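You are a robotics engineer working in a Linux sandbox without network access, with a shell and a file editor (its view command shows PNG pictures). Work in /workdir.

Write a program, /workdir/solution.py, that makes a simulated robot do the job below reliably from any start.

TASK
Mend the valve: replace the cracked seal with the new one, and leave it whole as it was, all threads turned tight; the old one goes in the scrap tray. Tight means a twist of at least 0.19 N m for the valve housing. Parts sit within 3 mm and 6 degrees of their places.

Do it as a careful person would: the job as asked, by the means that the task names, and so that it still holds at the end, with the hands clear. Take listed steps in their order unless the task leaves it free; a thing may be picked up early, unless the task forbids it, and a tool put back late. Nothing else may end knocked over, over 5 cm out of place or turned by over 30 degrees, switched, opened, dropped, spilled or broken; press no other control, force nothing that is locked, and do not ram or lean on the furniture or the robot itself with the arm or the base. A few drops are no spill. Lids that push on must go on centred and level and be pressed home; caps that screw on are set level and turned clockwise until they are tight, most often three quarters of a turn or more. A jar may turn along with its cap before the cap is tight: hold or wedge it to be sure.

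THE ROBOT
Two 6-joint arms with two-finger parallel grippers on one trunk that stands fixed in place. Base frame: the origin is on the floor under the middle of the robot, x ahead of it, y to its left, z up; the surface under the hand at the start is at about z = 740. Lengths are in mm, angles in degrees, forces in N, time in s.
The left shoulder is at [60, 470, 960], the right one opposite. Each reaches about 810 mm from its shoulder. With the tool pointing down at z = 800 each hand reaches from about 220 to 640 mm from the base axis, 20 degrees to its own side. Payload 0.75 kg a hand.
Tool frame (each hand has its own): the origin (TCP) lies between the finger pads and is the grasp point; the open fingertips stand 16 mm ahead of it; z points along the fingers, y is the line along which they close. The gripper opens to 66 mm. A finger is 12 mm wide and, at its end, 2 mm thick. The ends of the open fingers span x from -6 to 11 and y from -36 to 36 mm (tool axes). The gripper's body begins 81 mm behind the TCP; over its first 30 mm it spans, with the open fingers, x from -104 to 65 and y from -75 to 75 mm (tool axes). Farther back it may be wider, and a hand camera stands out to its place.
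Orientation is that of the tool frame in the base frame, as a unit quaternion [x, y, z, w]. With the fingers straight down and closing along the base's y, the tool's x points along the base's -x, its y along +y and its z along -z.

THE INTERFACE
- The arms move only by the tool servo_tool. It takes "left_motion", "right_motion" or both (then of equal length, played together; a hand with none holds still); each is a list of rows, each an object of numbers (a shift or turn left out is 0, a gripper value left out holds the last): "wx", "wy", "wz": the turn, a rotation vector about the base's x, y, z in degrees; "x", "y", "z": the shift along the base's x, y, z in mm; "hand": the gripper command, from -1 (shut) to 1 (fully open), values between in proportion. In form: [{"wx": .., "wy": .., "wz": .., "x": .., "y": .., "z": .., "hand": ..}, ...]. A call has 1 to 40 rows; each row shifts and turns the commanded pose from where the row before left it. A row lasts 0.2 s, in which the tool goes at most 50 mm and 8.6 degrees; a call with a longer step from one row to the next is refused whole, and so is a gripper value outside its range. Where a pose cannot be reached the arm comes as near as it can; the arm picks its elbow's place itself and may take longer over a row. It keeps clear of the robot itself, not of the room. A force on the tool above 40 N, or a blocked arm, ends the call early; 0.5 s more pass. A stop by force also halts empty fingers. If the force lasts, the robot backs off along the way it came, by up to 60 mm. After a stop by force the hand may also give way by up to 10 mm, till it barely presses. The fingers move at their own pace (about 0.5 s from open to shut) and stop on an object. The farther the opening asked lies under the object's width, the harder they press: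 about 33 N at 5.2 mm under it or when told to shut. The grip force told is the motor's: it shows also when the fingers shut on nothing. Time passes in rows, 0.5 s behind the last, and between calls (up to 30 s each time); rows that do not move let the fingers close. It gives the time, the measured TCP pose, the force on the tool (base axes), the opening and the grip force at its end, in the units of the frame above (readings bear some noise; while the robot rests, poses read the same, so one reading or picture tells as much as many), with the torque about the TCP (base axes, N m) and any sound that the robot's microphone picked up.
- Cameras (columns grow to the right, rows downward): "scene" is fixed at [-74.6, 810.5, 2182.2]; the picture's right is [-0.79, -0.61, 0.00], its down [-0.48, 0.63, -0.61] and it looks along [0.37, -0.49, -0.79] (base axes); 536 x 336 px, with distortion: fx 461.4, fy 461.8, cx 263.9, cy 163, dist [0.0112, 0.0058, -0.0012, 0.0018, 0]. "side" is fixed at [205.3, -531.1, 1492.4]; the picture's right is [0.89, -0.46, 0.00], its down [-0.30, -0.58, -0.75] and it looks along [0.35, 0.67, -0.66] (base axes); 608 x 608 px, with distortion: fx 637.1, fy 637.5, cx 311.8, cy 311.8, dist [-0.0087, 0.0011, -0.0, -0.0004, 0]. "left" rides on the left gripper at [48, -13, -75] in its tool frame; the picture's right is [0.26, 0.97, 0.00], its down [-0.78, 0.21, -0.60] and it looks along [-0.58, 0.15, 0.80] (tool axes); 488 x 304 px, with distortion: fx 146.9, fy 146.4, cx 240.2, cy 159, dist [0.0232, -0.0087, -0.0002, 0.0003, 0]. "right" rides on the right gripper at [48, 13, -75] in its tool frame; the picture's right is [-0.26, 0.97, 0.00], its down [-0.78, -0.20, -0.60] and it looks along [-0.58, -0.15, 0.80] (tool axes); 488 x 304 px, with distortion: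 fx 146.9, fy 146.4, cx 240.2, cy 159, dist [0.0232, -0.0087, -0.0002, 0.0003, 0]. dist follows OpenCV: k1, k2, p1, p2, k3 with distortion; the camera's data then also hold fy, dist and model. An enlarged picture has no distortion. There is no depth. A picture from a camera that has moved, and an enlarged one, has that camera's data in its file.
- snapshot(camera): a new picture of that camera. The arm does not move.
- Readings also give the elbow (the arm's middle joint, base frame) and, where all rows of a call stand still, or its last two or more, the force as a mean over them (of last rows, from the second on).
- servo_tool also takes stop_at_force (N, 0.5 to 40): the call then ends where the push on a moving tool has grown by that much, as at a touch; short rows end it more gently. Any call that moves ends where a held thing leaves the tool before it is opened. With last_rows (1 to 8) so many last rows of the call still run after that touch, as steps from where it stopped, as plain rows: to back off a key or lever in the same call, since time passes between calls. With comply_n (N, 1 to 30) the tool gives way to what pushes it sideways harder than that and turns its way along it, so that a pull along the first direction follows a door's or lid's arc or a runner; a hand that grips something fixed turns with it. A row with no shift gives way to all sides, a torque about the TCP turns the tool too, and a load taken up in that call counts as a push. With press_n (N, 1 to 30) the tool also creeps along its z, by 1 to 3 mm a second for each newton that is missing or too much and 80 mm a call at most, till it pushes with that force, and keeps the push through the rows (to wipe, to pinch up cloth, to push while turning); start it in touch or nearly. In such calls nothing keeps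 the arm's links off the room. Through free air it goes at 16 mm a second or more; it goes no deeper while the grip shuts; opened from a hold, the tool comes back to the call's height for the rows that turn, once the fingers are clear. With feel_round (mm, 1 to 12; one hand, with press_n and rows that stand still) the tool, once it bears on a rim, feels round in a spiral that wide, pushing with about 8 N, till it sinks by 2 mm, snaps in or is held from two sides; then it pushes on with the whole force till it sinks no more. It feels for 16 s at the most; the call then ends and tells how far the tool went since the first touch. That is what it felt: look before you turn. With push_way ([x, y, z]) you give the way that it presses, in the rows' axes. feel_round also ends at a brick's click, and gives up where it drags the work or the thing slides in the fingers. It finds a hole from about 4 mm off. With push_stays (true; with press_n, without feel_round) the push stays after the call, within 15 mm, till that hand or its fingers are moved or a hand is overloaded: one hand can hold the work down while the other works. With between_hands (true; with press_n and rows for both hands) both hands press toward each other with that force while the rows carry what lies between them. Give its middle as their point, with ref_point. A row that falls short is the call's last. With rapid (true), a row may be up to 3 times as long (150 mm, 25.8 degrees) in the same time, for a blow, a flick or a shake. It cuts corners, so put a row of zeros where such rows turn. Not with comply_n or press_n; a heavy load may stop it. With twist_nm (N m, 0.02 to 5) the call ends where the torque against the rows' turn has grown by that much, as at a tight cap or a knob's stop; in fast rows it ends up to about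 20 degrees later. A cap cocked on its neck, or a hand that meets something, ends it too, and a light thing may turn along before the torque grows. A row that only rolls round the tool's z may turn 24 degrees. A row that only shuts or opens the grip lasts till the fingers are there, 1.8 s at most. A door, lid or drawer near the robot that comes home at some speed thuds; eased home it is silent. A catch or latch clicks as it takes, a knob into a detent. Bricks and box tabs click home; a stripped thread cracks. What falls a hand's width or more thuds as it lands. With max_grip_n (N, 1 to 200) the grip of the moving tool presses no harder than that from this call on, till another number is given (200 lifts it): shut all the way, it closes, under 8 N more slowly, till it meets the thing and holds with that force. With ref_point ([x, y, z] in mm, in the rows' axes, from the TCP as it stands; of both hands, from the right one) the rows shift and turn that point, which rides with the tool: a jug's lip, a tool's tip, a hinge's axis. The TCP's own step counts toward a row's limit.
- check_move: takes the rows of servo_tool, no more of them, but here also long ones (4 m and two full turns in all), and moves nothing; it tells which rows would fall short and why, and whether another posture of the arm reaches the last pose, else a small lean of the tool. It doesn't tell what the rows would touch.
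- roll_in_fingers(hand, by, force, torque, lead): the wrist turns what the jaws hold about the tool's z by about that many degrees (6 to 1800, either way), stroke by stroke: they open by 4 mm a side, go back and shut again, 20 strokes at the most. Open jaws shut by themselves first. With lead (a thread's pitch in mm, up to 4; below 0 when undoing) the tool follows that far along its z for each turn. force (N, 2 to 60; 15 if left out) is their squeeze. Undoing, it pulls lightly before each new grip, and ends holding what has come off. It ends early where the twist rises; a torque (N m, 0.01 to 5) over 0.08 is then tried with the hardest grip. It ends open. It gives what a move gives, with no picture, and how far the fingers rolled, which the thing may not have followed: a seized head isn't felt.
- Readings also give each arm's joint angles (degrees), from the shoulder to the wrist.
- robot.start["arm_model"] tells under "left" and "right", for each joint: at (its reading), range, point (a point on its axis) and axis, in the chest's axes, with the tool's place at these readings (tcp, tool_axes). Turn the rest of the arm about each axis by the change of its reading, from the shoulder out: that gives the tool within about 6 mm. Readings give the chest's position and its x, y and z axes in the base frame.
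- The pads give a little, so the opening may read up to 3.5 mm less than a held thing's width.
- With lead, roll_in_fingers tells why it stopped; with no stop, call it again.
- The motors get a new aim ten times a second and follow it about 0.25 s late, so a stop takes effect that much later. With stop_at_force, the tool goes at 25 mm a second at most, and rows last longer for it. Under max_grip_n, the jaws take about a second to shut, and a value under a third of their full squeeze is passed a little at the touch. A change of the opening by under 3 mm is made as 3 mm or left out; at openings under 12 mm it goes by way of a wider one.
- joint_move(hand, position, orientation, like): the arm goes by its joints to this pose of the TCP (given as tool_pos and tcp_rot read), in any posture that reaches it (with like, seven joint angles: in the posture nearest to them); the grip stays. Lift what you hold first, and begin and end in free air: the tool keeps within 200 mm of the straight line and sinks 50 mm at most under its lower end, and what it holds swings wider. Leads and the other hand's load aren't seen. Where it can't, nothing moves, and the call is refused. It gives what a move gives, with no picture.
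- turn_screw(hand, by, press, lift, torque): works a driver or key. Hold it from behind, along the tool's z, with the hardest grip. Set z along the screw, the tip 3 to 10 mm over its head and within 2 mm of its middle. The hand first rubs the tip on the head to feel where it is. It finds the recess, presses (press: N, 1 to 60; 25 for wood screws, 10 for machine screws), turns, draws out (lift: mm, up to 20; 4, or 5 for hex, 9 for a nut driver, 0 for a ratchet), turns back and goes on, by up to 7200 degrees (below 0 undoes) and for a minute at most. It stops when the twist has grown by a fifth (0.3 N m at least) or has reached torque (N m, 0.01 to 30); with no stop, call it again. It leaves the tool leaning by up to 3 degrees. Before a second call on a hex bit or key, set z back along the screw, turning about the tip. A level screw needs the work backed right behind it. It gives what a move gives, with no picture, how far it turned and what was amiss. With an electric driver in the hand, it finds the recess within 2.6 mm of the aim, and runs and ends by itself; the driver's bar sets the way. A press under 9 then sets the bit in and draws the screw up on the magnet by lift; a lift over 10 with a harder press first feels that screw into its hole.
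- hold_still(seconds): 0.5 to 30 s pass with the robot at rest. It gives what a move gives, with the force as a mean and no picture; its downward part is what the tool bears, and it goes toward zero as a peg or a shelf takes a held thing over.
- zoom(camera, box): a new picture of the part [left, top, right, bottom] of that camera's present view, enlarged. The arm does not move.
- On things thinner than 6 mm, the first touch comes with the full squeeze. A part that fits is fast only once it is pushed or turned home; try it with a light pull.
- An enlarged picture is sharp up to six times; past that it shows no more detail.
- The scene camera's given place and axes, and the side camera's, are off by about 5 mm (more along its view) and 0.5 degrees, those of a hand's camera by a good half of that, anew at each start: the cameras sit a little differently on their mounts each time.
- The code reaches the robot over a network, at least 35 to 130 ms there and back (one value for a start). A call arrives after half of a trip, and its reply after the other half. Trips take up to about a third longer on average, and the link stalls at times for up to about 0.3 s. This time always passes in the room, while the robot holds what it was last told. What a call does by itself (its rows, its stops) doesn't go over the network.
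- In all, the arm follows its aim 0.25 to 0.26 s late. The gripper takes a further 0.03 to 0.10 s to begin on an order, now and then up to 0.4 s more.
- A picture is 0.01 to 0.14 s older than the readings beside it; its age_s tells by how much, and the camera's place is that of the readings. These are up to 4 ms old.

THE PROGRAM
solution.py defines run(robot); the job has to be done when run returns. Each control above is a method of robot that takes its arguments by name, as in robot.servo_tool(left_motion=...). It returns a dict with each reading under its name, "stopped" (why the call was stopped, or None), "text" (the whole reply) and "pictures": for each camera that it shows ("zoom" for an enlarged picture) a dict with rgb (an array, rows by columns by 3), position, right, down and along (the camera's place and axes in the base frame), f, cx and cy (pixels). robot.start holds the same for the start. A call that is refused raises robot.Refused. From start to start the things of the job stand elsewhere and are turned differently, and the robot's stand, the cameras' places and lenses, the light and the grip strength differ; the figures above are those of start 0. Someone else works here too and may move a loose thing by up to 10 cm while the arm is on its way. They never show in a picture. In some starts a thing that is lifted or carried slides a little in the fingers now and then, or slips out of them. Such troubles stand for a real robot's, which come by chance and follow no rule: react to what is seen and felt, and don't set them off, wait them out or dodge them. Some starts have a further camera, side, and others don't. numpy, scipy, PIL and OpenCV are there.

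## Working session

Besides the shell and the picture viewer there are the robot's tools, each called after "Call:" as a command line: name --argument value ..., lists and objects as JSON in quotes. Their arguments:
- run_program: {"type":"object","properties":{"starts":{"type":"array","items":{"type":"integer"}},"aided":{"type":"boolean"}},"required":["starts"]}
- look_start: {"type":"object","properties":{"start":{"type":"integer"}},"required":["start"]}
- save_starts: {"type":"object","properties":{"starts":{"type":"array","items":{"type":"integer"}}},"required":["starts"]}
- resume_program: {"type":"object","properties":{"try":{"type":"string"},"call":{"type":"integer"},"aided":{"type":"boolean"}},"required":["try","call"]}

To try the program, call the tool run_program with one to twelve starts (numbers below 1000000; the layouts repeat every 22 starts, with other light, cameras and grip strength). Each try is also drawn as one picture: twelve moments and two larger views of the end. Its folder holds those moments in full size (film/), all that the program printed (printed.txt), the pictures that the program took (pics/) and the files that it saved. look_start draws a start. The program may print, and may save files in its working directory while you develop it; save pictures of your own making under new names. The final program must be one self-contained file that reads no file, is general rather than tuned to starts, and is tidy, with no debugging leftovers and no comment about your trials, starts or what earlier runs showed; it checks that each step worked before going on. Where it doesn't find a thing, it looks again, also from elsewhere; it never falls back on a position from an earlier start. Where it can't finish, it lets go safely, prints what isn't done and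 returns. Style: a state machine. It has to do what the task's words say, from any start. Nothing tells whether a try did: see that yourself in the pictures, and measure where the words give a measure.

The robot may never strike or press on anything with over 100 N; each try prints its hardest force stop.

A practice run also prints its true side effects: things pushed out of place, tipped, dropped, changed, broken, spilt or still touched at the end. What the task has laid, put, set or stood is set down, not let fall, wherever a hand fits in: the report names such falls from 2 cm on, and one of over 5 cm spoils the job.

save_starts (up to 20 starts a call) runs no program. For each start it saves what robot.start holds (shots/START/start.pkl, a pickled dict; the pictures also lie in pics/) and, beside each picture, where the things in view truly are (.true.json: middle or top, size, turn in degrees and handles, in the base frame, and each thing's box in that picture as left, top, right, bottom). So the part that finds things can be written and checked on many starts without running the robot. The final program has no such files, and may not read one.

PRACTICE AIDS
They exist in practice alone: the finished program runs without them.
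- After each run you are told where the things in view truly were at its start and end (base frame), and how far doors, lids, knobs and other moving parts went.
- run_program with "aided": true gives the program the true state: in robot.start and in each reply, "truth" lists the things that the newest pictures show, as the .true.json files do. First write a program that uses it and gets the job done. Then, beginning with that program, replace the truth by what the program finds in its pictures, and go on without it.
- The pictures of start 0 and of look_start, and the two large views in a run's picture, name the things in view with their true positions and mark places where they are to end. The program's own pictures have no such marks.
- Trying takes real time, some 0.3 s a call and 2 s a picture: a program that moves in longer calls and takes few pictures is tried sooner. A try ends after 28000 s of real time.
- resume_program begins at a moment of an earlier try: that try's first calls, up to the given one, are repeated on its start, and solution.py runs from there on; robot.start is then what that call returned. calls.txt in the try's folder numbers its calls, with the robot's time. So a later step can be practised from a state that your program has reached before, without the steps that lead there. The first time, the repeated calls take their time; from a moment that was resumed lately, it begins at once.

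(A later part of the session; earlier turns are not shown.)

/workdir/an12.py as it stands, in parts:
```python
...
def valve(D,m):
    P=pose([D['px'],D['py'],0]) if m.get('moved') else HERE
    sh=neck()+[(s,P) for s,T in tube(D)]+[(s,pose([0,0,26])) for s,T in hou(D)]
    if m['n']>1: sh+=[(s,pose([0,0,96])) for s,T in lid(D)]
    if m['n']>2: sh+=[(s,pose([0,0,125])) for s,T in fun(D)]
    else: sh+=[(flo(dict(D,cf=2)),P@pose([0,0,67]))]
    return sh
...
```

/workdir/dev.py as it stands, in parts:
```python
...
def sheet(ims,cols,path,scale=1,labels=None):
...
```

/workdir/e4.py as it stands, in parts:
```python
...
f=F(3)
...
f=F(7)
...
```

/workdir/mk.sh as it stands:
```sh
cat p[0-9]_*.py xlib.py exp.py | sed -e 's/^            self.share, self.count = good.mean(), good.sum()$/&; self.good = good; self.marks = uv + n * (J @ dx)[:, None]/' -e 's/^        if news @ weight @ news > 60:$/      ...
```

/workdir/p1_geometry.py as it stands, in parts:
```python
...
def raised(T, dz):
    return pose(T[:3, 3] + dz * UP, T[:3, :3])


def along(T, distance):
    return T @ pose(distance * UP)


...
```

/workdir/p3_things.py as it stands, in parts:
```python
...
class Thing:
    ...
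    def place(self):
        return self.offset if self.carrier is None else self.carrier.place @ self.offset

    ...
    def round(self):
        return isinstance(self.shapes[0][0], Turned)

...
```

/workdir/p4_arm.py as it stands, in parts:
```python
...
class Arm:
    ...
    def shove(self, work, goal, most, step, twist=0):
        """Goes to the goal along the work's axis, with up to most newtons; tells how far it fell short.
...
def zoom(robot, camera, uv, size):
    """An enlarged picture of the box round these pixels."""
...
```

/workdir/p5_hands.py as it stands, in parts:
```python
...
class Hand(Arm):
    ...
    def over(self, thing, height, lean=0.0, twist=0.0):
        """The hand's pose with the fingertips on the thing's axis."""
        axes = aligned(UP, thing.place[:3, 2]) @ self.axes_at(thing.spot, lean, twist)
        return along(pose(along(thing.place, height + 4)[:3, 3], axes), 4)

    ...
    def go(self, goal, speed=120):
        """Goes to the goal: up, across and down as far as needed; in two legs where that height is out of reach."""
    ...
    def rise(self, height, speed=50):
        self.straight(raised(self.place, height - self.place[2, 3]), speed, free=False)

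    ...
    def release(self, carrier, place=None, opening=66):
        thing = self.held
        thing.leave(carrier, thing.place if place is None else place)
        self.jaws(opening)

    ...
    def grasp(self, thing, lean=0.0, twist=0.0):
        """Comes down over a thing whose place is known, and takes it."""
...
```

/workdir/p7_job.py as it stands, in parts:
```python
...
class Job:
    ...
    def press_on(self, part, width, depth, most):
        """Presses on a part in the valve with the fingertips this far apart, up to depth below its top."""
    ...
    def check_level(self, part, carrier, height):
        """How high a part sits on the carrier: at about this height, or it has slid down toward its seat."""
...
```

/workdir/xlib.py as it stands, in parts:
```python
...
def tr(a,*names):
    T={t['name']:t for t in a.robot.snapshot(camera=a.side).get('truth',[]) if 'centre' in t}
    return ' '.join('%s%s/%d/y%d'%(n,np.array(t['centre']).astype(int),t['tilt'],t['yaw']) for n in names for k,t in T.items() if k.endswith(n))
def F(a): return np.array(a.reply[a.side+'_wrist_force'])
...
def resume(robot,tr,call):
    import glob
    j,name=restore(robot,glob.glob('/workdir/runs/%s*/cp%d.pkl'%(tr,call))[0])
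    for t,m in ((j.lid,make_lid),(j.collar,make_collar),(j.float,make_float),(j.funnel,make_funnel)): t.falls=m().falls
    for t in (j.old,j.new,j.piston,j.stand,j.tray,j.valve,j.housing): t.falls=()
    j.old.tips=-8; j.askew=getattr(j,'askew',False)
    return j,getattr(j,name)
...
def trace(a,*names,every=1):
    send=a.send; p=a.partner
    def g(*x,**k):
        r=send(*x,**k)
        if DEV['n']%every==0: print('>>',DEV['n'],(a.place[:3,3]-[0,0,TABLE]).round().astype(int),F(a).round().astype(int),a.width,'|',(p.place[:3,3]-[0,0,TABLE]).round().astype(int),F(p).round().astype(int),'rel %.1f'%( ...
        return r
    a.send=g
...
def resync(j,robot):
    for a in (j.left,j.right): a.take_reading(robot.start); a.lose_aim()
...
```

```bash
cd /workdir; for d in runs/08[268]_* runs/097_* ; do awk -v d=$d '/^== /{st=$2} st=="fit_funnel" && /shove/{f=f" "$2"/"$5} st=="fit_funnel" && /gauge funnel/{f=f" g"$4} st=="fit_lid" && /shove/{l=l" "$2"/"$5} st=="fit_lid" && /gauge lid/{l=l" g"$4} /snap/{s=s" "st} END{print substr(d,6),"| L",l,"| F",f,"| S",s}' $d/full.txt; done | sed 's/press_//g' | cut -c1-190
```

```text
082_start20 | L  32/0.8 g97.0 | F  20/0.5 g96.9 | S  lid funnel
082_start21 | L  28/0.4 g97.3 | F  13/-0.1 g97.6 | S  lid funnel
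082_start22 | L  20/0.3 g97.3 | F  15/0.4 g97.8 | S  lid funnel
082_start23 | L  26/0.3 g97.3 | F  13/0.4 g97.4 | S  lid funnel
082_start25 | L  25/-0.3 g97.4 | F  17/0.8 g97.5 | S  lid funnel
082_start27 | L  | F  | S 
082_start30 | L  23/0.4 g97.7 | F  14/0.4 g97.4 | S  lid funnel
082_start32 | L  14/31.8 13/31.7 12/31.3 12/31.1 13/31.2 12/31.1 12/31.0 16/31.4 13/31.0 26/1.3 g98.0 | F  17/1.1 g98.4 | S  lid funnel
082_start33 | L  23/0.2 g97.7 | F  11/0.3 g97.5 | S  lid funnel
082_start35 | L  24/-0.2 g97.2 | F  16/0.3 g97.6 | S  lid funnel
082_start39 | L  31/1.1 g98.4 | F  13/0.2 g97.8 | S  lid funnel
082_start7 | L  35/0.4 g97.1 | F  18/1.1 g97.8 | S  lid funnel
086_start52 | L  27/0.4 g97.7 | F  21/0.6 g98.1 | S  lid funnel
086_start53 | L  20/0.1 g97.6 | F  12/0.4 g97.5 | S  lid funnel
086_start54 | L  17/0.1 g97.2 | F  17/0.6 g97.4 | S  lid funnel
086_start55 | L  | F  | S 
086_start56 | L  21/25.0 g97.2 | F  15/0.9 g97.5 | S  lid funnel
086_start57 | L  24/0.4 g97.7 | F  14/0.4 g97.3 | S  lid funnel
086_start58 | L  23/0.4 g97.9 | F  18/0.7 g97.5 | S  lid funnel
086_start59 | L  33/0.8 g97.4 | F  | S  lid
086_start60 | L  20/0.2 g97.8 | F  19/0.7 g97.7 | S  lid funnel
086_start61 | L  23/0.2 g97.3 | F  19/0.8 g97.4 | S  lid funnel
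086_start62 | L  34/0.4 g97.6 | F  13/0.4 g97.4 | S  lid funnel
086_start63 | L  18/-0.0 g97.9 | F  21/0.6 g97.5 | S  lid funnel
088_start64 | L  36/0.6 g98.1 | F  18/0.4 g97.6 | S  lid funnel
088_start65 | L  37/0.7 g98.0 | F  18/0.4 g97.7 | S  lid funnel
088_start66 | L  20/0.2 g97.2 | F  19/0.8 g97.6 | S  lid funnel
088_start67 | L  30/0.5 g98.3 | F  11/-0.2 g98.0 | S  lid funnel
088_start68 | L  14/30.3 g97.7 | F  20/0.7 g97.6 | S  lid funnel
088_start69 | L  34/0.7 g98.1 | F  14/0.3 g97.6 | S  lid funnel
088_start70 | L  16/30.1 g97.6 | F  20/0.5 g97.6 | S  lid funnel
088_start71 | L  16/30.6 g97.4 | F  14/0.4 g97.5 | S  lid funnel
088_start72 | L  25/0.2 g97.8 | F  18/0.9 g97.6 | S  lid funnel
088_start73 | L  36/0.7 g97.4 | F  15/0.6 g97.8 | S  lid funnel
088_start74 | L  | F  | S 
088_start75 | L  28/0.4 g97.9 | F  15/0.2 g97.5 | S  lid funnel
097_start88 | L  29/0.4 g97.9 | F  15/1.5 g98.5 | S  lid funnel
097_start89 | L  28/0.3 g97.5 | F  14/0.4 g97.3 | S  lid funnel
097_start90 | L  21/0.3 g97.4 | F  19/0.4 g97.5 | S  lid funnel
097_start91 | L  22/0.3 g98.1 | F  19/0.4 g97.8 | S  lid funnel
097_start92 | L  25/0.4 g97.4 | F  13/0.2 g97.4 | S  lid funnel
097_start93 | L  34/0.8 g97.9 | F  18/0.6 g97.9 | S  lid funnel
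097_start94 | L  21/0.3 g97.2 | F  16/0.3 g97.3 | S  lid funnel
097_start95 | L  33/0.7 g97.8 | F  17/1.2 g98.1 | S  lid funnel
097_start96 | L  | F  | S 
097_start97 | L  23/0.3 g97.3 | F  14/0.3 g97.5 | S  lid funnel
097_start98 | L  | F  | S 
097_start99 | L  20/-0.3 g97.0 | F  15/0.0 g97.5 | S  lid funnel
```

```bash
cd /workdir; for s in 102 106; do echo $s; awk '$2>800' runs/102_start$s/calls.txt | awk '{printf "%s%s:%d ",($4=="servo_tool"?"":"*"),$1,$2}'; echo; done; cat > solution.py <<'E'
def run(robot):
    print(robot.start['text'][:900])
    for cam in ('left','scene'):
        r=robot.snapshot(camera=cam)
        print(cam,[(t['name'],t['centre'],t['tilt'],t['yaw']) for t in r['truth'] if 'centre' in t and ('lid' in t['name'] or 'funnel' in t['name'] or 'housing' in t['name'] or 'piston' in t['name'])])
E
```

```text
102
356:800 357:801 358:802 359:803 360:804 361:806 362:807 363:808 364:809 365:810 366:811 367:812 368:813 369:814 370:815 371:816 372:817 373:818 374:819 375:820 376:821 377:825 378:826 *379:826 *380:827 381:831 382:835 *383:835 384:837 *385:837 386:839 387:841 388:843 389:845 390:848 391:852 392:858 *393:858 *394:858 395:861 396:863 397:864 398:866 399:867 400:868 401:869 402:870 403:871 404:872 405:873 406:874 407:875 408:876 409:878 410:879 411:880 412:881 413:882 414:883 415:884 416:885 417:886 418:887 419:888 420:889 421:890 422:891 423:892 424:893 425:894 426:895 427:896 428:897 429:898 430:899 431:900 432:901 433:903 434:906 *435:906 *436:907 437:912 438:915 *439:915 440:917 *441:917 442:920 443:922 444:924 445:927 446:931 447:937 *448:937 *449:938 450:940 451:942 452:943 453:945 454:946 455:948 456:950 457:951 458:952 459:954 460:955 461:956 462:957 463:958 464:959 465:960 466:961 467:962 468:964 469:965 470:966 471:967 472:968 473:969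 474:970 475:972 476:974 *477:974 *478:975 479:977 *480:977 481:979 482:981 483:983 484:984 485:986 486:988 487:989 488:990 489:991 490:992 491:993 492:994 493:995 494:996 495:997 496:998 497:999 498:1002 499:1003 500:1005 *501:1005 502:1011 503:1013 504:1015 505:1017 506:1018 507:1020 508:1022 509:1026 510:1031 511:1035 *512:1035 513:1037 *514:1037 515:1042 *516:1042 517:1044 *518:1045 519:1047 520:1049 521:1052 522:1055 523:1057 524:1062 *525:1062 526:1066 527:1068 528:1070 529:1072 530:1074 531:1076 532:1079 *533:1079 534:1081 535:1085 
106
361:800 362:804 *363:804 *364:804 365:806 *366:806 367:809 368:812 369:814 370:815 371:817 372:819 373:821 374:823 375:826 376:831 *377:834 378:840 *379:840 *380:842 381:844 382:846 383:848 384:854 385:855 386:858 387:860 *388:860 389:862 390:866 391:867 392:870 393:871 394:872 395:873 396:874 397:875 398:876 399:877 400:878 401:879 402:880 403:881 404:882 405:883 406:884 407:885 408:886 409:888 410:889 411:890 412:891 413:892 414:893 415:894 416:895 417:896 418:899 419:902 *420:902 *421:902 422:906 423:910 *424:910 425:913 *426:913 427:916 428:917 429:919 430:921 431:923 432:926 433:930 434:935 *435:935 *436:936 437:939 438:940 439:942 440:943 441:945 442:946 443:947 444:948 445:949 446:950 447:951 448:952 449:953 450:954 451:955 452:956 453:957 454:958 455:959 456:960 457:961 458:962 459:964 460:965 461:966 462:967 463:968 464:969 465:970 466:971 467:972 468:973 469:974 470:975 471:976 472:977 473:978 474:979 475:980 476:982 477:985 *478:985 *479:986 480:991 481:994 *482:994 483:996 *484:996 485:999 486:1000 487:1002 488:1004 489:1007 490:1012 491:1018 *492:1018 *493:1018 494:1021 495:1023 496:1024 497:1025 498:1026 499:1027 500:1028 501:1029 502:1030 503:1031 504:1032 505:1033 506:1034 507:1035 508:1036 509:1037 510:1039 511:1041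 *512:1041 *513:1042 514:1044 *515:1044 516:1049 517:1051 518:1052 519:1054 520:1057 521:1059 522:1060 523:1062 524:1063 525:1068 526:1072 527:1077 *528:1077 529:1079 *530:1079 531:1084 *532:1084 533:1086 *534:1086 535:1088 536:1090 537:1092 538:1095 539:1098 540:1100 541:1105 *542:1105 543:1108 544:1111 545:1113 546:1115 547:1117 548:1119 549:1122 *550:1122 551:1124 552:1128 
```

Call:
resume_program --try "102_start102" --call 431 --aided true

```text
start 102: the program ran to its end; ended at 901 s after 2 calls; force stops 0; side effects: fv lid is still touched; picture: runs/104_start102/film.png
truly, at the start (base frame, mm): valve piston middle [520.0, 260.0, 822.0], turned -90.0 degrees; new seal middle [463.0, 38.0, 762.0], turned -53.0 degrees; valve housing middle [520.0, 260.0, 804.0], turned -90.0 degrees; housing lid middle [520.0, 260.0, 845.0], turned -90.0 degrees; overflow funnel middle [520.0, 260.0, 884.0], turned -90.0 degrees; cracked seal middle [520.0, 260.0, 789.0], turned -90.0 degrees; scrap top [520.0, -230.0, 744.0], turned -90.0 degrees; seal stand middle [463.0, 38.0, 753.0], turned -53.0 degrees; scrap tray middle [520.0, -230.0, 752.0], turned -90.0 degrees
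truly, at the end (base frame, mm): valve piston middle [520.0, 259.0, 822.0], turned -97.0 degrees; new seal middle [521.0, 259.0, 789.0], turned -38.0 degrees; valve housing middle [520.0, 260.0, 804.0], turned -90.0 degrees; housing lid middle [520.0, 260.0, 846.0], turned -112.0 degrees; overflow funnel middle [424.0, 543.0, 759.0], turned -59.0 degrees; cracked seal middle [330.0, -3.0, 742.0], turned -143.0 degrees; scrap top [520.0, -230.0, 744.0], turned -90.0 degrees; leaflet middle [727.0, 218.0, 873.0], turned -78.0 degrees; seal stand middle [463.0, 38.0, 753.0], turned -53.0 degrees; scrap tray middle [520.0, -230.0, 752.0], turned -90.0 degrees
t: 900.8
left_tool_pos: [523.3, 260.2, 860.0]
left_tcp_rot: [0.233, 0.972, 0.012, -0.01]
left_wrist_force: [13.1, -5.9, 10.9]
left_moment: [0.21, 0.25, -0.02]
left_gripper_width: 57.4
left_finger_force: 30.9
left_joint angles: [24.9, 38.0, 0.0, 71.6, -1.3, 72.0, -1.7]
left_elbow: [270.1, 373.0, 1159.9]
right_tool_pos: [336.2, -275.3, 975.8]
right_tcp_rot: [-0.317, 0.948, -0.016, 0.006]
right_wrist_force: [0.5, 0.6, -0.1]
right_moment: [0.01, 0.01, -0.01]
right_gripper_width: 65.5
right_finger_force: 0.1
right_joint angles: [36.3, -1.8, 0.0, 108.6, -2.0, 73.2, -0.1]
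right_elbow: [100.1, -440.1, 1262.1]
left joints allow a turn about the tool's z of: [170.0, -170.0]
chest position: [-0.3, -0.2, 959.9]
chest axes: [[1.0, 0.0, 0.0002], [0.0, 1.0, 0.0001], [-0.0002, -0.0001, 1.0]]
left [('valve piston', [520.0, 259.0, 822.0], 0, -97.0), ('valve housing', [520.0, 260.0, 804.0], 0, -90.0), ('housing lid', [520.0, 260.0, 846.0], 0, -112.0), ('overflow funnel', [424.0, 543.0, 759.0], 0, -59.0)]
scene [('valve piston', [520.0, 259.0, 822.0], 0, -97.0), ('valve housing', [520.0, 260.0, 804.0], 0, -90.0), ('housing lid', [520.0, 260.0, 846.0], 0, -112.0), ('overflow funnel', [424.0, 543.0, 759.0], 0, -59.0)]
```

Call:
resume_program --try "102_start102" --call 434 --aided true

```text
start 102: the program ran to its end; ended at 907 s after 2 calls; force stops 0; side effects: none; picture: runs/105_start102/film.png
truly, at the start (base frame, mm): valve piston middle [520.0, 260.0, 822.0], turned -90.0 degrees; new seal middle [463.0, 38.0, 762.0], turned -53.0 degrees; valve housing middle [520.0, 260.0, 804.0], turned -90.0 degrees; housing lid middle [520.0, 260.0, 845.0], turned -90.0 degrees; overflow funnel middle [520.0, 260.0, 884.0], turned -90.0 degrees; cracked seal middle [520.0, 260.0, 789.0], turned -90.0 degrees; scrap top [520.0, -230.0, 744.0], turned -90.0 degrees; seal stand middle [463.0, 38.0, 753.0], turned -53.0 degrees; scrap tray middle [520.0, -230.0, 752.0], turned -90.0 degrees
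truly, at the end (base frame, mm): valve piston middle [520.0, 259.0, 822.0], turned -97.0 degrees; new seal middle [521.0, 259.0, 789.0], turned -38.0 degrees; valve housing middle [520.0, 260.0, 804.0], turned -90.0 degrees; housing lid middle [520.0, 260.0, 846.0], turned -112.0 degrees; overflow funnel middle [424.0, 543.0, 759.0], turned -59.0 degrees; cracked seal middle [330.0, -3.0, 742.0], turned -143.0 degrees; scrap top [520.0, -230.0, 744.0], turned -90.0 degrees; leaflet middle [727.0, 218.0, 873.0], turned -78.0 degrees; seal stand middle [463.0, 38.0, 753.0], turned -53.0 degrees; scrap tray middle [520.0, -230.0, 752.0], turned -90.0 degrees
t: 906.4
left_tool_pos: [523.8, 259.7, 914.6]
left_tcp_rot: [0.232, 0.973, 0.013, -0.009]
left_wrist_force: [9.0, -4.2, 1.3]
left_moment: [0.09, 0.32, -0.02]
left_gripper_width: 66.0
left_finger_force: 0.0
left_joint angles: [24.9, 34.8, 0.0, 66.4, -1.2, 80.2, -1.7]
left_elbow: [260.1, 377.0, 1171.9]
right_tool_pos: [336.2, -275.3, 975.8]
right_tcp_rot: [-0.317, 0.948, -0.016, 0.006]
right_wrist_force: [0.4, 0.5, -0.1]
right_moment: [0.01, 0.01, -0.01]
right_gripper_width: 65.5
right_finger_force: 0.1
right_joint angles: [36.3, -1.8, 0.0, 108.6, -2.0, 73.2, -0.1]
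right_elbow: [100.1, -440.1, 1262.1]
left joints allow a turn about the tool's z of: [170.0, -170.0]
chest position: [-0.1, -0.1, 959.9]
chest axes: [[1.0, 0.0, 0.0], [0.0, 1.0, 0.0], [0.0, 0.0, 1.0]]
left [('valve piston', [520.0, 259.0, 822.0], 0, -97.0), ('valve housing', [520.0, 260.0, 804.0], 0, -90.0), ('housing lid', [520.0, 260.0, 846.0], 0, -112.0), ('overflow funnel', [424.0, 543.0, 759.0], 0, -59.0)]
scene [('valve piston', [520.0, 259.0, 822.0], 0, -97.0), ('valve housing', [520.0, 260.0, 804.0], 0, -90.0), ('housing lid', [520.0, 260.0, 846.0], 0, -112.0), ('overflow funnel', [424.0, 543.0, 759.0], 0, -59.0)]
```

```bash
cd /workdir; cat > solution.py <<'E'
def run(robot):
    print([l for l in robot.start['text'].split('\n') if l.startswith(('heard','left_tool','left_wrist','left_grip','stop'))], robot.start.get('stopped'))
E
```

```text
(no output)
```

Call:
resume_program --try "102_start102" --call 432 --aided true

```text
start 102: the program ran to its end; ended at 902 s after 0 calls; force stops 0; side effects: fv lid is still touched; picture: runs/106_start102/film.png
truly, at the start (base frame, mm): valve piston middle [520.0, 260.0, 822.0], turned -90.0 degrees; new seal middle [463.0, 38.0, 762.0], turned -53.0 degrees; valve housing middle [520.0, 260.0, 804.0], turned -90.0 degrees; housing lid middle [520.0, 260.0, 845.0], turned -90.0 degrees; overflow funnel middle [520.0, 260.0, 884.0], turned -90.0 degrees; cracked seal middle [520.0, 260.0, 789.0], turned -90.0 degrees; scrap top [520.0, -230.0, 744.0], turned -90.0 degrees; seal stand middle [463.0, 38.0, 753.0], turned -53.0 degrees; scrap tray middle [520.0, -230.0, 752.0], turned -90.0 degrees
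truly, at the end (base frame, mm): valve piston middle [520.0, 259.0, 822.0], turned -97.0 degrees; new seal middle [521.0, 259.0, 789.0], turned -38.0 degrees; valve housing middle [520.0, 260.0, 804.0], turned -90.0 degrees; housing lid middle [520.0, 260.0, 846.0], turned -112.0 degrees; overflow funnel middle [424.0, 543.0, 759.0], turned -59.0 degrees; cracked seal middle [330.0, -3.0, 742.0], turned -143.0 degrees; scrap top [520.0, -230.0, 744.0], turned -90.0 degrees; leaflet middle [727.0, 218.0, 873.0], turned -78.0 degrees; seal stand middle [463.0, 38.0, 753.0], turned -53.0 degrees; scrap tray middle [520.0, -230.0, 752.0], turned -90.0 degrees
['left_tool_pos: [523.4, 260.1, 860.2]', 'left_wrist_force: [3.0, -0.8, 0.3]', 'left_gripper_width: 57.4'] None
```

Call:
resume_program --try "102_start102" --call 430 --aided true

```text
start 102: the program ran to its end; ended at 900 s after 0 calls; force stops 0; side effects: fv lid is still touched; picture: runs/107_start102/film.png
truly, at the start (base frame, mm): valve piston middle [520.0, 260.0, 822.0], turned -90.0 degrees; new seal middle [463.0, 38.0, 762.0], turned -53.0 degrees; valve housing middle [520.0, 260.0, 804.0], turned -90.0 degrees; housing lid middle [520.0, 260.0, 845.0], turned -90.0 degrees; overflow funnel middle [520.0, 260.0, 884.0], turned -90.0 degrees; cracked seal middle [520.0, 260.0, 789.0], turned -90.0 degrees; scrap top [520.0, -230.0, 744.0], turned -90.0 degrees; seal stand middle [463.0, 38.0, 753.0], turned -53.0 degrees; scrap tray middle [520.0, -230.0, 752.0], turned -90.0 degrees
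truly, at the end (base frame, mm): valve piston middle [520.0, 259.0, 822.0], turned -97.0 degrees; new seal middle [521.0, 259.0, 789.0], turned -38.0 degrees; valve housing middle [520.0, 260.0, 804.0], turned -90.0 degrees; housing lid middle [520.0, 260.0, 846.0], turned -112.0 degrees; overflow funnel middle [424.0, 543.0, 759.0], turned -59.0 degrees; cracked seal middle [330.0, -3.0, 742.0], turned -143.0 degrees; scrap top [520.0, -230.0, 744.0], turned -90.0 degrees; leaflet middle [727.0, 218.0, 873.0], turned -78.0 degrees; seal stand middle [463.0, 38.0, 753.0], turned -53.0 degrees; scrap tray middle [520.0, -230.0, 752.0], turned -90.0 degrees
['left_tool_pos: [523.2, 260.3, 860.1]', 'left_wrist_force: [-0.3, 0.8, 12.2]', 'left_gripper_width: 57.4'] None
```

Call:
resume_program --try "103_start102" --call 478 --aided true

```text
start 102: the program ran to its end; ended at 971 s after 0 calls; force stops 0; side effects: fv lid is still touched; picture: runs/108_start102/film.png
truly, at the start (base frame, mm): valve piston middle [520.0, 260.0, 822.0], turned -90.0 degrees; new seal middle [463.0, 38.0, 762.0], turned -53.0 degrees; valve housing middle [520.0, 260.0, 804.0], turned -90.0 degrees; housing lid middle [520.0, 260.0, 845.0], turned -90.0 degrees; overflow funnel middle [520.0, 260.0, 884.0], turned -90.0 degrees; cracked seal middle [520.0, 260.0, 789.0], turned -90.0 degrees; scrap top [520.0, -230.0, 744.0], turned -90.0 degrees; seal stand middle [463.0, 38.0, 753.0], turned -53.0 degrees; scrap tray middle [520.0, -230.0, 752.0], turned -90.0 degrees
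truly, at the end (base frame, mm): valve piston middle [520.0, 260.0, 822.0], turned -97.0 degrees; new seal middle [519.0, 261.0, 789.0], turned -38.0 degrees; valve housing middle [520.0, 260.0, 804.0], turned -90.0 degrees; housing lid middle [520.0, 260.0, 845.0], turned -112.0 degrees; overflow funnel middle [423.0, 542.0, 759.0], turned -60.0 degrees; cracked seal middle [330.0, -2.0, 742.0], turned -143.0 degrees; scrap top [520.0, -230.0, 744.0], turned -90.0 degrees; leaflet middle [727.0, 218.0, 873.0], turned -78.0 degrees; seal stand middle [464.0, 38.0, 753.0], turned -53.0 degrees; scrap tray middle [520.0, -230.0, 752.0], turned -90.0 degrees
['left_tool_pos: [523.6, 260.4, 869.9]', 'left_wrist_force: [4.5, -1.3, 19.1]', 'left_gripper_width: 40.0', 'heard: snap'] None
```

Call:
resume_program --try "102_start102" --call 433 --aided true

```text
start 102: the program ran to its end; ended at 903 s after 0 calls; force stops 0; side effects: none; picture: runs/109_start102/film.png
truly, at the start (base frame, mm): valve piston middle [520.0, 260.0, 822.0], turned -90.0 degrees; new seal middle [463.0, 38.0, 762.0], turned -53.0 degrees; valve housing middle [520.0, 260.0, 804.0], turned -90.0 degrees; housing lid middle [520.0, 260.0, 845.0], turned -90.0 degrees; overflow funnel middle [520.0, 260.0, 884.0], turned -90.0 degrees; cracked seal middle [520.0, 260.0, 789.0], turned -90.0 degrees; scrap top [520.0, -230.0, 744.0], turned -90.0 degrees; seal stand middle [463.0, 38.0, 753.0], turned -53.0 degrees; scrap tray middle [520.0, -230.0, 752.0], turned -90.0 degrees
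truly, at the end (base frame, mm): valve piston middle [520.0, 259.0, 822.0], turned -97.0 degrees; new seal middle [521.0, 259.0, 789.0], turned -38.0 degrees; valve housing middle [520.0, 260.0, 804.0], turned -90.0 degrees; housing lid middle [520.0, 260.0, 846.0], turned -112.0 degrees; overflow funnel middle [424.0, 543.0, 759.0], turned -59.0 degrees; cracked seal middle [330.0, -3.0, 742.0], turned -143.0 degrees; scrap top [520.0, -230.0, 744.0], turned -90.0 degrees; leaflet middle [727.0, 218.0, 873.0], turned -78.0 degrees; seal stand middle [463.0, 38.0, 753.0], turned -53.0 degrees; scrap tray middle [520.0, -230.0, 752.0], turned -90.0 degrees
['left_tool_pos: [523.5, 260.0, 860.4]', 'left_wrist_force: [3.1, -1.0, -1.1]', 'left_gripper_width: 66.0', 'heard: snap'] None
```

```bash
cd /workdir; grep -h -E "^== |heard" runs/08[2568]_*/full.txt runs/09[47]_*/full.txt runs/103_*/full.txt | awk '/^==/{st=$2} /heard/{ $1=$2=$3=$4=""; c[st" "$0]++} END{for(k in c) print c[k],k}' | sort -rn | head -30
```

```text
75 pull_funnel     ['heard: pop']
75 lift_stack     ['heard: pop']
58 press_lid     ['heard: snap']
57 press_funnel     ['heard: snap']
1 scrap_seal     ['heard: thud'] stopped in row 4 (right hand): the held thing left the tool; the commanded pose is now the
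1 scrap_seal     ['heard: thud'] stopped in row 20 (right hand): the held thing left the tool; the commanded pose is now th
1 give_up     ['heard: thud']
```

```bash
cd /workdir; cat > exp.py <<'E'
def test(robot):
    j,st=resume(robot,'103_start102',462); resync(j,robot); h=j.left
    h.go(h.over(j.piston,j.piston.height+55,j.lean)); j.check_level(j.lid,j.valve,97)
    h.grasp(j.lid,j.lean); print('>> gripped',F(h),h.place[2,3].round(1),tr(h,'housing lid'))
    short=h.shove(j.valve,raised(h.place,6),4,1.5); print('>> pulled',short,F(h),h.place[2,3].round(1),tr(h,'housing lid','piston'))
    h.release(j.valve,along(j.valve.place,97)); h.rise(j.valve.top+25); print('>> released',tr(h,'housing lid'),h.snapped)
    j.press_on(j.lid,40,6,32); print('>> pressed',tr(h,'housing lid'),h.snapped)
E
sh mk.sh
```

```text
(no output)
```

Call:
resume_program --try "102_start102" --call 434 --aided true

```text
start 102: the program ran to its end; ended at 960 s after 39 calls; force stops 0; side effects: none; picture: runs/110_start102/film.png
truly, at the start (base frame, mm): valve piston middle [520.0, 260.0, 822.0], turned -90.0 degrees; new seal middle [463.0, 38.0, 762.0], turned -53.0 degrees; valve housing middle [520.0, 260.0, 804.0], turned -90.0 degrees; housing lid middle [520.0, 260.0, 845.0], turned -90.0 degrees; overflow funnel middle [520.0, 260.0, 884.0], turned -90.0 degrees; cracked seal middle [520.0, 260.0, 789.0], turned -90.0 degrees; scrap top [520.0, -230.0, 744.0], turned -90.0 degrees; seal stand middle [463.0, 38.0, 753.0], turned -53.0 degrees; scrap tray middle [520.0, -230.0, 752.0], turned -90.0 degrees
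truly, at the end (base frame, mm): valve piston middle [520.0, 259.0, 822.0], turned -97.0 degrees; new seal middle [521.0, 259.0, 789.0], turned -38.0 degrees; valve float middle [520.0, 259.0, 819.0], turned -117.0 degrees; valve housing middle [520.0, 260.0, 804.0], turned -90.0 degrees; housing lid middle [520.0, 260.0, 845.0], turned -113.0 degrees; overflow funnel middle [424.0, 543.0, 759.0], turned -59.0 degrees; cracked seal middle [330.0, -3.0, 742.0], turned -143.0 degrees; scrap top [520.0, -230.0, 744.0], turned -90.0 degrees; leaflet middle [727.0, 218.0, 873.0], turned -78.0 degrees; seal stand middle [463.0, 38.0, 753.0], turned -53.0 degrees; scrap tray middle [520.0, -230.0, 752.0], turned -90.0 degrees
>> gripped [ 3.7 -2.4  0.2] 845.7 housing lid[520 260 846]/0/y-112
>> pulled 0.22887375488244288 [10.9 -5.1  0.9] 851.6 housing lid[521 260 852]/0/y-112 piston[520 259 822]/0/y-97
>> released housing lid[520 260 846]/0/y-112 False
>> pressed housing lid[520 260 845]/0/y-113 True
END ok
```

```bash
cd /workdir; cut -c1-170 runs/110_start102/full.txt; sed -n 1,24p runs/110_start102/hist.txt | cut -c1-75; cat > exp.py <<'E'
def test(robot):
    j,st=resume(robot,'103_start102',462); resync(j,robot); h=j.left
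    trace(h,'housing lid')
    j.press_on(j.lid,40,6,32); print('>> pressed',tr(h,'housing lid'),h.snapped)
    h.grasp(j.lid,j.lean); print('>> gripped',F(h),h.place[2,3].round(1),tr(h,'housing lid'))
    short=h.shove(j.valve,raised(h.place,6),4,1.5); print('>> pulled',short,F(h),h.place[2,3].round(1),tr(h,'housing lid','piston'))
E
sh mk.sh
```

```text
   #0 l valve 0.95 n293 [-0.1  0.2 -0.2  0.3 -0. ] err [ 4.  -2.5 -0.2] tilt 0.3/0
   gauge lid True 98.0 err [ 4.2 -2.3  1. ] tilt 0.0/0
   close lid at [0.  1.1 7.7] -> [-0.5  0.7  7.8] w 57.4 F [-3.5  1.8 -2.3] [ 3.7 -2.4  0.2]
>> gripped [ 3.7 -2.4  0.2] 845.7 housing lid[520 260 846]/0/y-112
   ! call 477 servo_tool ['heard: pop']  
   shove 6 calls, short 0.2 F [10.9 -5.1  0.9] work moved [0. 0. 0.]
>> pulled 0.22887375488244288 [10.9 -5.1  0.9] 851.6 housing lid[521 260 852]/0/y-112 piston[520 259 822]/0/y-97
>> released housing lid[520 260 846]/0/y-112 False
   #1 l valve 0.91 n296 [ 0.3  0.1  0.2  0.1 -0. ] err [ 4.5 -2.3  0.2] tilt 0.1/0
   ! call 497 servo_tool ['heard: snap']  
   shove 8 calls, short 6.1 F [-5.4  3.  -1.8] work moved [0. 0. 0.]
>> pressed housing lid[520 260 845]/0/y-113 True
463 t908.2 servo [524.3 259.3 204.5] F[ 3. -2. -2.] w66.0 | [ 336.2 -275.2 
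466 t913.9 servo [522.4 260.1 128.6] F[ 1. -0. -1.] w66.0 | [ 336.2 -275.3 
467 t915.3 servo [522.6 260.  128.8] F[-6.  4. -2.] w66.0 | [ 336.2 -275.3 
468 t916.9 servo [523.9 259.2 128.9] F[-7.  3. -2.] w66.0 | [ 336.2 -275.3 
469 t918.3 servo [523.9 259.2 129.1] F[ 2. -1. -2.] w66.0 | [ 336.2 -275.3 
470 t919.7 servo [523.9 259.3 129.2] F[ 0. -1. -2.] w66.0 | [ 336.2 -275.3 
471 t921.2 servo [523.8 259.3 129.1] F[10. -5.  1.] w66.0 | [ 336.2 -275.3 
472 t922.6 servo [523.4 259.5 128.8] F[ 4. -2. -1.] w66.0 | [ 336.2 -275.3 
473 t924.9 servo [523.3 260.7 120.5] F[-4.  2. -2.] w66.0 | [ 336.2 -275.3 
474 t927.3 servo [522.8 260.3 120.6] F[ 4. -2.  0.] w57.4 | [ 336.2 -275.3 
476 t928.5 servo [522.5 260.1 121.1] F[ -8.   3. -14.] w57.4 | [ 336.2 -275
477 t929.5 servo [523.1 260.  121.7] F[-1. -1. -7.] w57.4 | [ 336.2 -275.3 
478 t930.6 servo [522.9 260.3 123.7] F[ 8. -4. -6.] w57.4 | [ 336.2 -275.3 
479 t931.6 servo [522.4 260.5 125.1] F[ 1. -0. -8.] w57.4 | [ 336.2 -275.3 
480 t932.7 servo [523.4 260.2 126.3] F[ 0.  0. -8.] w57.4 | [ 336.2 -275.3 
481 t933.7 servo [523.9 260.1 126.5] F[11. -5.  1.] w57.4 | [ 336.2 -275.3 
483 t935.1 servo [523.2 260.4 126.6] F[-6.  3. -3.] w66.0 | [ 336.2 -275.3 
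484 t938.0 servo [523.2 260.1 172.5] F[10. -4. -0.] w66.0 | [ 336.2 -275.3 
486 t939.8 servo [523.4 260.2 175.3] F[ 9. -3. -0.] w66.0 | [ 336.2 -275.3 
488 t941.7 servo [523.4 260.2 175.2] F[ 8. -4.  1.] w40.0 | [ 336.2 -275.3 
489 t944.9 servo [523.  259.5 137.2] F[-6.  3. -2.] w40.0 | [ 336.2 -275.3 
490 t947.0 servo [523.2 259.4 131.3] F[-6.  4. -2.] w40.0 | [ 336.2 -275.3 
491 t948.0 servo [523.6 258.9 131.2] F[-18.   7.   1.] w40.0 | [ 336.2 -275
492 t949.1 servo [524.  258.9 131. ] F[-2.  1. 10.] w40.0 | [ 336.2 -275.3 
```

Call:
resume_program --try "102_start102" --call 434 --aided true

```text
start 102: the program ran to its end; ended at 974 s after 94 calls; force stops 0; side effects: fv lid is still touched; picture: runs/111_start102/film.png
truly, at the start (base frame, mm): valve piston middle [520.0, 260.0, 822.0], turned -90.0 degrees; new seal middle [463.0, 38.0, 762.0], turned -53.0 degrees; valve housing middle [520.0, 260.0, 804.0], turned -90.0 degrees; housing lid middle [520.0, 260.0, 845.0], turned -90.0 degrees; overflow funnel middle [520.0, 260.0, 884.0], turned -90.0 degrees; cracked seal middle [520.0, 260.0, 789.0], turned -90.0 degrees; scrap top [520.0, -230.0, 744.0], turned -90.0 degrees; seal stand middle [463.0, 38.0, 753.0], turned -53.0 degrees; scrap tray middle [520.0, -230.0, 752.0], turned -90.0 degrees
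truly, at the end (base frame, mm): valve piston middle [520.0, 259.0, 822.0], turned -97.0 degrees; new seal middle [521.0, 259.0, 789.0], turned -38.0 degrees; valve float middle [520.0, 259.0, 819.0], turned -117.0 degrees; valve housing middle [520.0, 260.0, 804.0], turned -90.0 degrees; housing lid middle [520.0, 260.0, 853.0], turned -112.0 degrees; overflow funnel middle [424.0, 543.0, 759.0], turned -59.0 degrees; cracked seal middle [330.0, -3.0, 742.0], turned -143.0 degrees; scrap top [520.0, -230.0, 744.0], turned -90.0 degrees; leaflet middle [727.0, 218.0, 873.0], turned -78.0 degrees; seal stand middle [463.0, 38.0, 753.0], turned -53.0 degrees; scrap tray middle [520.0, -230.0, 752.0], turned -90.0 degrees
 4 27] 39.8 | [ 329 -279  220] [0 0 0] rel -104.0 housing lid[520 260 846]/0/y-112
>> 514 [524 258 116] [ 7 -2 33] 39.8 | [ 329 -279  220] [0 1 0] rel -104.0 housing lid[520 260 846]/0/y-112
>> 516 [524 258 116] [-2  2 32] 39.8 | [ 329 -279  220] [1 1 0] rel -104.0 housing lid[520 260 846]/0/y-112
>> 518 [524 258 116] [ 0  1 34] 39.8 | [ 329 -279  220] [0 0 0] rel -104.0 housing lid[520 260 846]/0/y-112
>> 520 [524 258 116] [ 0  2 35] 39.8 | [ 329 -279  220] [0 0 0] rel -104.0 housing lid[520 260 846]/0/y-112
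>> 522 [524 258 116] [ 0  2 36] 39.8 | [ 329 -279  220] [0 0 1] rel -104.1 housing lid[520 260 846]/0/y-112
>> 524 [524 258 116] [-1  1 35] 39.8 | [ 329 -279  220] [0 0 0] rel -104.1 housing lid[520 260 846]/0/y-112
>> 526 [524 257 116] [2 0 2] 39.9 | [ 329 -279  220] [ 0  0 -1] rel -104.0 housing lid[520 260 846]/0/y-112
>> 528 [524 257 161] [ 3 -1  0] 40.0 | [ 329 -279  220] [0 1 1] rel -59.5 housing lid[520 260 846]/0/y-112
>> 530 [525 257 161] [-2  0 -1] 66.0 | [ 329 -279  220] [1 0 0] rel -59.3 housing lid[520 260 846]/0/y-112
>> pressed housing lid[520 260 846]/0/y-112 False
>> 533 [524 257 115] [-13   5  -3] 66.0 | [ 329 -279  220] [0 0 0] rel -105.5 housing lid[520 260 846]/0/y-112
>> 535 [524 258 113] [-8  4 -3] 66.0 | [ 329 -279  220] [ 0  0 -1] rel -107.6 housing lid[520 260 846]/0/y-112
>> 537 [524 258 106] [-4  1 -2] 66.0 | [ 329 -279  220] [0 1 0] rel -114.1 housing lid[520 260 846]/0/y-112
>> 539 [524 258 106] [ 6 -3  1] 57.4 | [ 329 -279  220] [0 0 1] rel -114.1 housing lid[520 260 846]/0/y-112
>> gripped [ 5.7 -3.   0.9] 846.2 housing lid[520 260 846]/0/y-112
>> 542 [524 258 106] [ -7   3 -15] 57.4 | [ 329 -279  220] [ 1  0 -1] rel -114.0 housing lid[520 260 846]/0/y-112
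>> 544 [524 258 106] [ -3   1 -15] 57.4 | [ 329 -279  220] [1 0 0] rel -113.9 housing lid[520 260 846]/0/y-112
>> 546 [526 257 110] [ 9 -5 -5] 57.4 | [ 329 -279  220] [ 0 -1  1] rel -110.1 housing lid[522 259 851]/1/y-112
>> 548 [524 259 111] [ 6 -3 -6] 57.4 | [ 329 -279  220] [0 0 0] rel -109.4 housing lid[519 261 851]/0/y-112
>> 550 [525 258 112] [19 -9 -2] 57.4 | [ 329 -279  220] [0 0 0] rel -108.6 housing lid[521 260 852]/0/y-112
>> 552 [524 258 113] [ 7 -3 -6] 57.4 | [ 329 -279  220] [ 0  0 -1] rel -107.8 housing lid[519 260 853]/0/y-112
>> 554 [524 258 113] [ 2 -3  0] 57.4 | [ 329 -279  220] [1 0 0] rel -107.3 housing lid[520 260 853]/0/y-112
>> pulled -0.37052474268602964 [ 1.7 -2.8 -0.1] 853.0 housing lid[520 260 853]/0/y-112 piston[520 259 822]/0/y-97
END ok
```

```bash
cd /workdir; cat > solution.py <<'E'
import numpy as np, cv2
def run(robot):
    print([l for l in robot.start['text'].split('\n') if l.startswith(('heard','left_tool','left_tcp','left_wrist','left_grip','stop'))], robot.start.get('stopped'))
    r=robot.zoom(camera='left',box=[150,60,350,185])
    print([(t['name'],t['centre'],t['tilt']) for t in r['truth'] if 'centre' in t and ('funnel' in t['name'] or 'piston' in t['name'])])
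    try: robot.zoom(camera='side',box=[200,100,400,300])
    except robot.Refused: pass
E
```

```text
(no output)
```

Call:
resume_program --try "102_start110" --call 518 --aided true

```text
start 110: the program ran to its end; ended at 1049 s after 2 calls; force stops 0; side effects: fv funnel is still touched; picture: runs/112_start110/film.png
truly, at the start (base frame, mm): valve piston middle [570.0, 260.0, 822.0], turned -90.0 degrees; new seal middle [489.0, 21.0, 762.0], turned -112.0 degrees; valve housing middle [570.0, 260.0, 804.0], turned -90.0 degrees; housing lid middle [570.0, 260.0, 845.0], turned -90.0 degrees; overflow funnel middle [570.0, 260.0, 884.0], turned -90.0 degrees; cracked seal middle [570.0, 260.0, 789.0], turned -90.0 degrees; scrap top [570.0, -230.0, 744.0], turned -90.0 degrees; seal stand middle [489.0, 21.0, 753.0], turned -112.0 degrees; scrap tray middle [570.0, -230.0, 752.0], turned -90.0 degrees
truly, at the end (base frame, mm): valve piston middle [570.0, 260.0, 822.0], turned -94.0 degrees; new seal middle [569.0, 261.0, 789.0], turned -105.0 degrees; valve housing middle [570.0, 260.0, 804.0], turned -90.0 degrees; housing lid middle [570.0, 260.0, 845.0], turned -113.0 degrees; overflow funnel middle [571.0, 260.0, 893.0], turned -93.0 degrees; cracked seal middle [328.0, -3.0, 742.0], turned -143.0 degrees; scrap top [570.0, -230.0, 744.0], turned -90.0 degrees; leaflet middle [824.0, 149.0, 873.0], turned -87.0 degrees; seal stand middle [489.0, 21.0, 753.0], turned -112.0 degrees; scrap tray middle [570.0, -230.0, 752.0], turned -90.0 degrees
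['left_tool_pos: [571.4, 262.6, 907.0]', 'left_tcp_rot: [0.192, 0.977, -0.028, 0.086]', 'left_wrist_force: [-10.4, 3.8, 10.1]', 'left_gripper_width: 32.3'] None
[('valve piston', [570.0, 260.0, 822.0], 1), ('overflow funnel', [571.0, 260.0, 893.0], 8)]
```

Call:
resume_program --try "102_start110" --call 602 --aided true

```text
start 110: the program ran to its end; ended at 1143 s after 2 calls; force stops 0; side effects: fv funnel is still touched; picture: runs/113_start110/film.png
truly, at the start (base frame, mm): valve piston middle [570.0, 260.0, 822.0], turned -90.0 degrees; new seal middle [489.0, 21.0, 762.0], turned -112.0 degrees; valve housing middle [570.0, 260.0, 804.0], turned -90.0 degrees; housing lid middle [570.0, 260.0, 845.0], turned -90.0 degrees; overflow funnel middle [570.0, 260.0, 884.0], turned -90.0 degrees; cracked seal middle [570.0, 260.0, 789.0], turned -90.0 degrees; scrap top [570.0, -230.0, 744.0], turned -90.0 degrees; seal stand middle [489.0, 21.0, 753.0], turned -112.0 degrees; scrap tray middle [570.0, -230.0, 752.0], turned -90.0 degrees
truly, at the end (base frame, mm): valve piston middle [569.0, 261.0, 822.0], turned -94.0 degrees; new seal middle [569.0, 261.0, 789.0], turned -105.0 degrees; valve housing middle [570.0, 260.0, 804.0], turned -90.0 degrees; housing lid middle [570.0, 260.0, 845.0], turned -113.0 degrees; overflow funnel middle [573.0, 262.0, 894.0], turned -93.0 degrees; cracked seal middle [328.0, -3.0, 742.0], turned -143.0 degrees; scrap top [570.0, -230.0, 744.0], turned -90.0 degrees; leaflet middle [824.0, 149.0, 873.0], turned -87.0 degrees; seal stand middle [489.0, 21.0, 753.0], turned -112.0 degrees; scrap tray middle [570.0, -230.0, 752.0], turned -90.0 degrees
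['left_tool_pos: [571.7, 263.0, 905.0]', 'left_tcp_rot: [0.191, 0.977, -0.029, 0.086]', 'left_wrist_force: [-5.1, 0.7, 7.6]', 'left_gripper_width: 31.7'] None
[('valve piston', [569.0, 261.0, 822.0], 0), ('overflow funnel', [573.0, 262.0, 894.0], 13)]
```

```bash
cd /workdir; python3 - <<'E'
from dev import *
L=pickle.load(open('runs/103_start110/log.pkl','rb'))
for i,e in enumerate(L):
    if e.get('guess') is not None and e['guess'][2,3]<745 and any(k in e['tag'] for k in ('funnel','lid','float','collar')): print(i,e['tag'],e['n'],e['guess'][:3,3].round())
fs=sorted(glob.glob('runs/103_start110/film/*'))[3:12]
ims=[cv2.cvtColor(cv2.imread(f),cv2.COLOR_BGR2RGB)[0:250,100:500] for f in fs]
sheet(ims,3,'pics/b.png',1,[f.split('/')[-1] for f in fs])
E
grep "^==" runs/103_start110/full.txt | awk '{printf "%s:%s:%s ",$2,$4,$6}'
```

```text
11 l funnel 0.73 48 [432. 550. 740.]
20 l lid 0.77 107 [390. 631. 740.]
24 l float 0.71 131 [491. 621. 740.]
28 l collar 0.91 150 [364. 500. 740.]
40 l collar 0.90 260 [365. 500. 740.]
41 l collar 0.91 262 [365. 499. 740.]
45 l float 0.70 317 [491. 621. 740.]
46 l float 0.73 319 [492. 620. 740.]
55 l lid 0.62 410 [390. 630. 740.]
56 l lid 0.62 412 [390. 631. 740.]
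61 l funnel 0.08 472 [433. 551. 740.]
70 l funnel 0.90 518 [431. 550. 740.]
71 l funnel 0.72 520 [433. 550. 740.]
72 l funnel 0.74 522 [432. 550. 740.]
find_valve:0:0.0 find_rest:15:57.5 pull_funnel:26:98.2 park:39:125.0 lift_stack:48:148.2 hand_over:74:192.1 strip:88:225.4 park:97:247.8 strip:107:275.9 park:121:319.3 strip:131:349.2 park:140:383.4 strip:150:409.6 strip:168:450.5 pass_old_seal:199:499.1 start_seal:209:526.5 thread_collar:257:606.0 thread_float:314:697.7 take_stack:350:780.4 lower_stack:360:804.8 press_seal:373:834.7 fit_lid:407:874.9 press_lid:450:946.4 fit_funnel:469:973.4 recover:472:981.8 find_lost:478:991.1 stand_up:481:994.8 find_lost:514:1074.2 fit_funnel:518:1080.8 press_funnel:556:1152.7 tighten_housing:581:1187.2 scrap_seal:590:1207.7 leave:617:1265.6 
```

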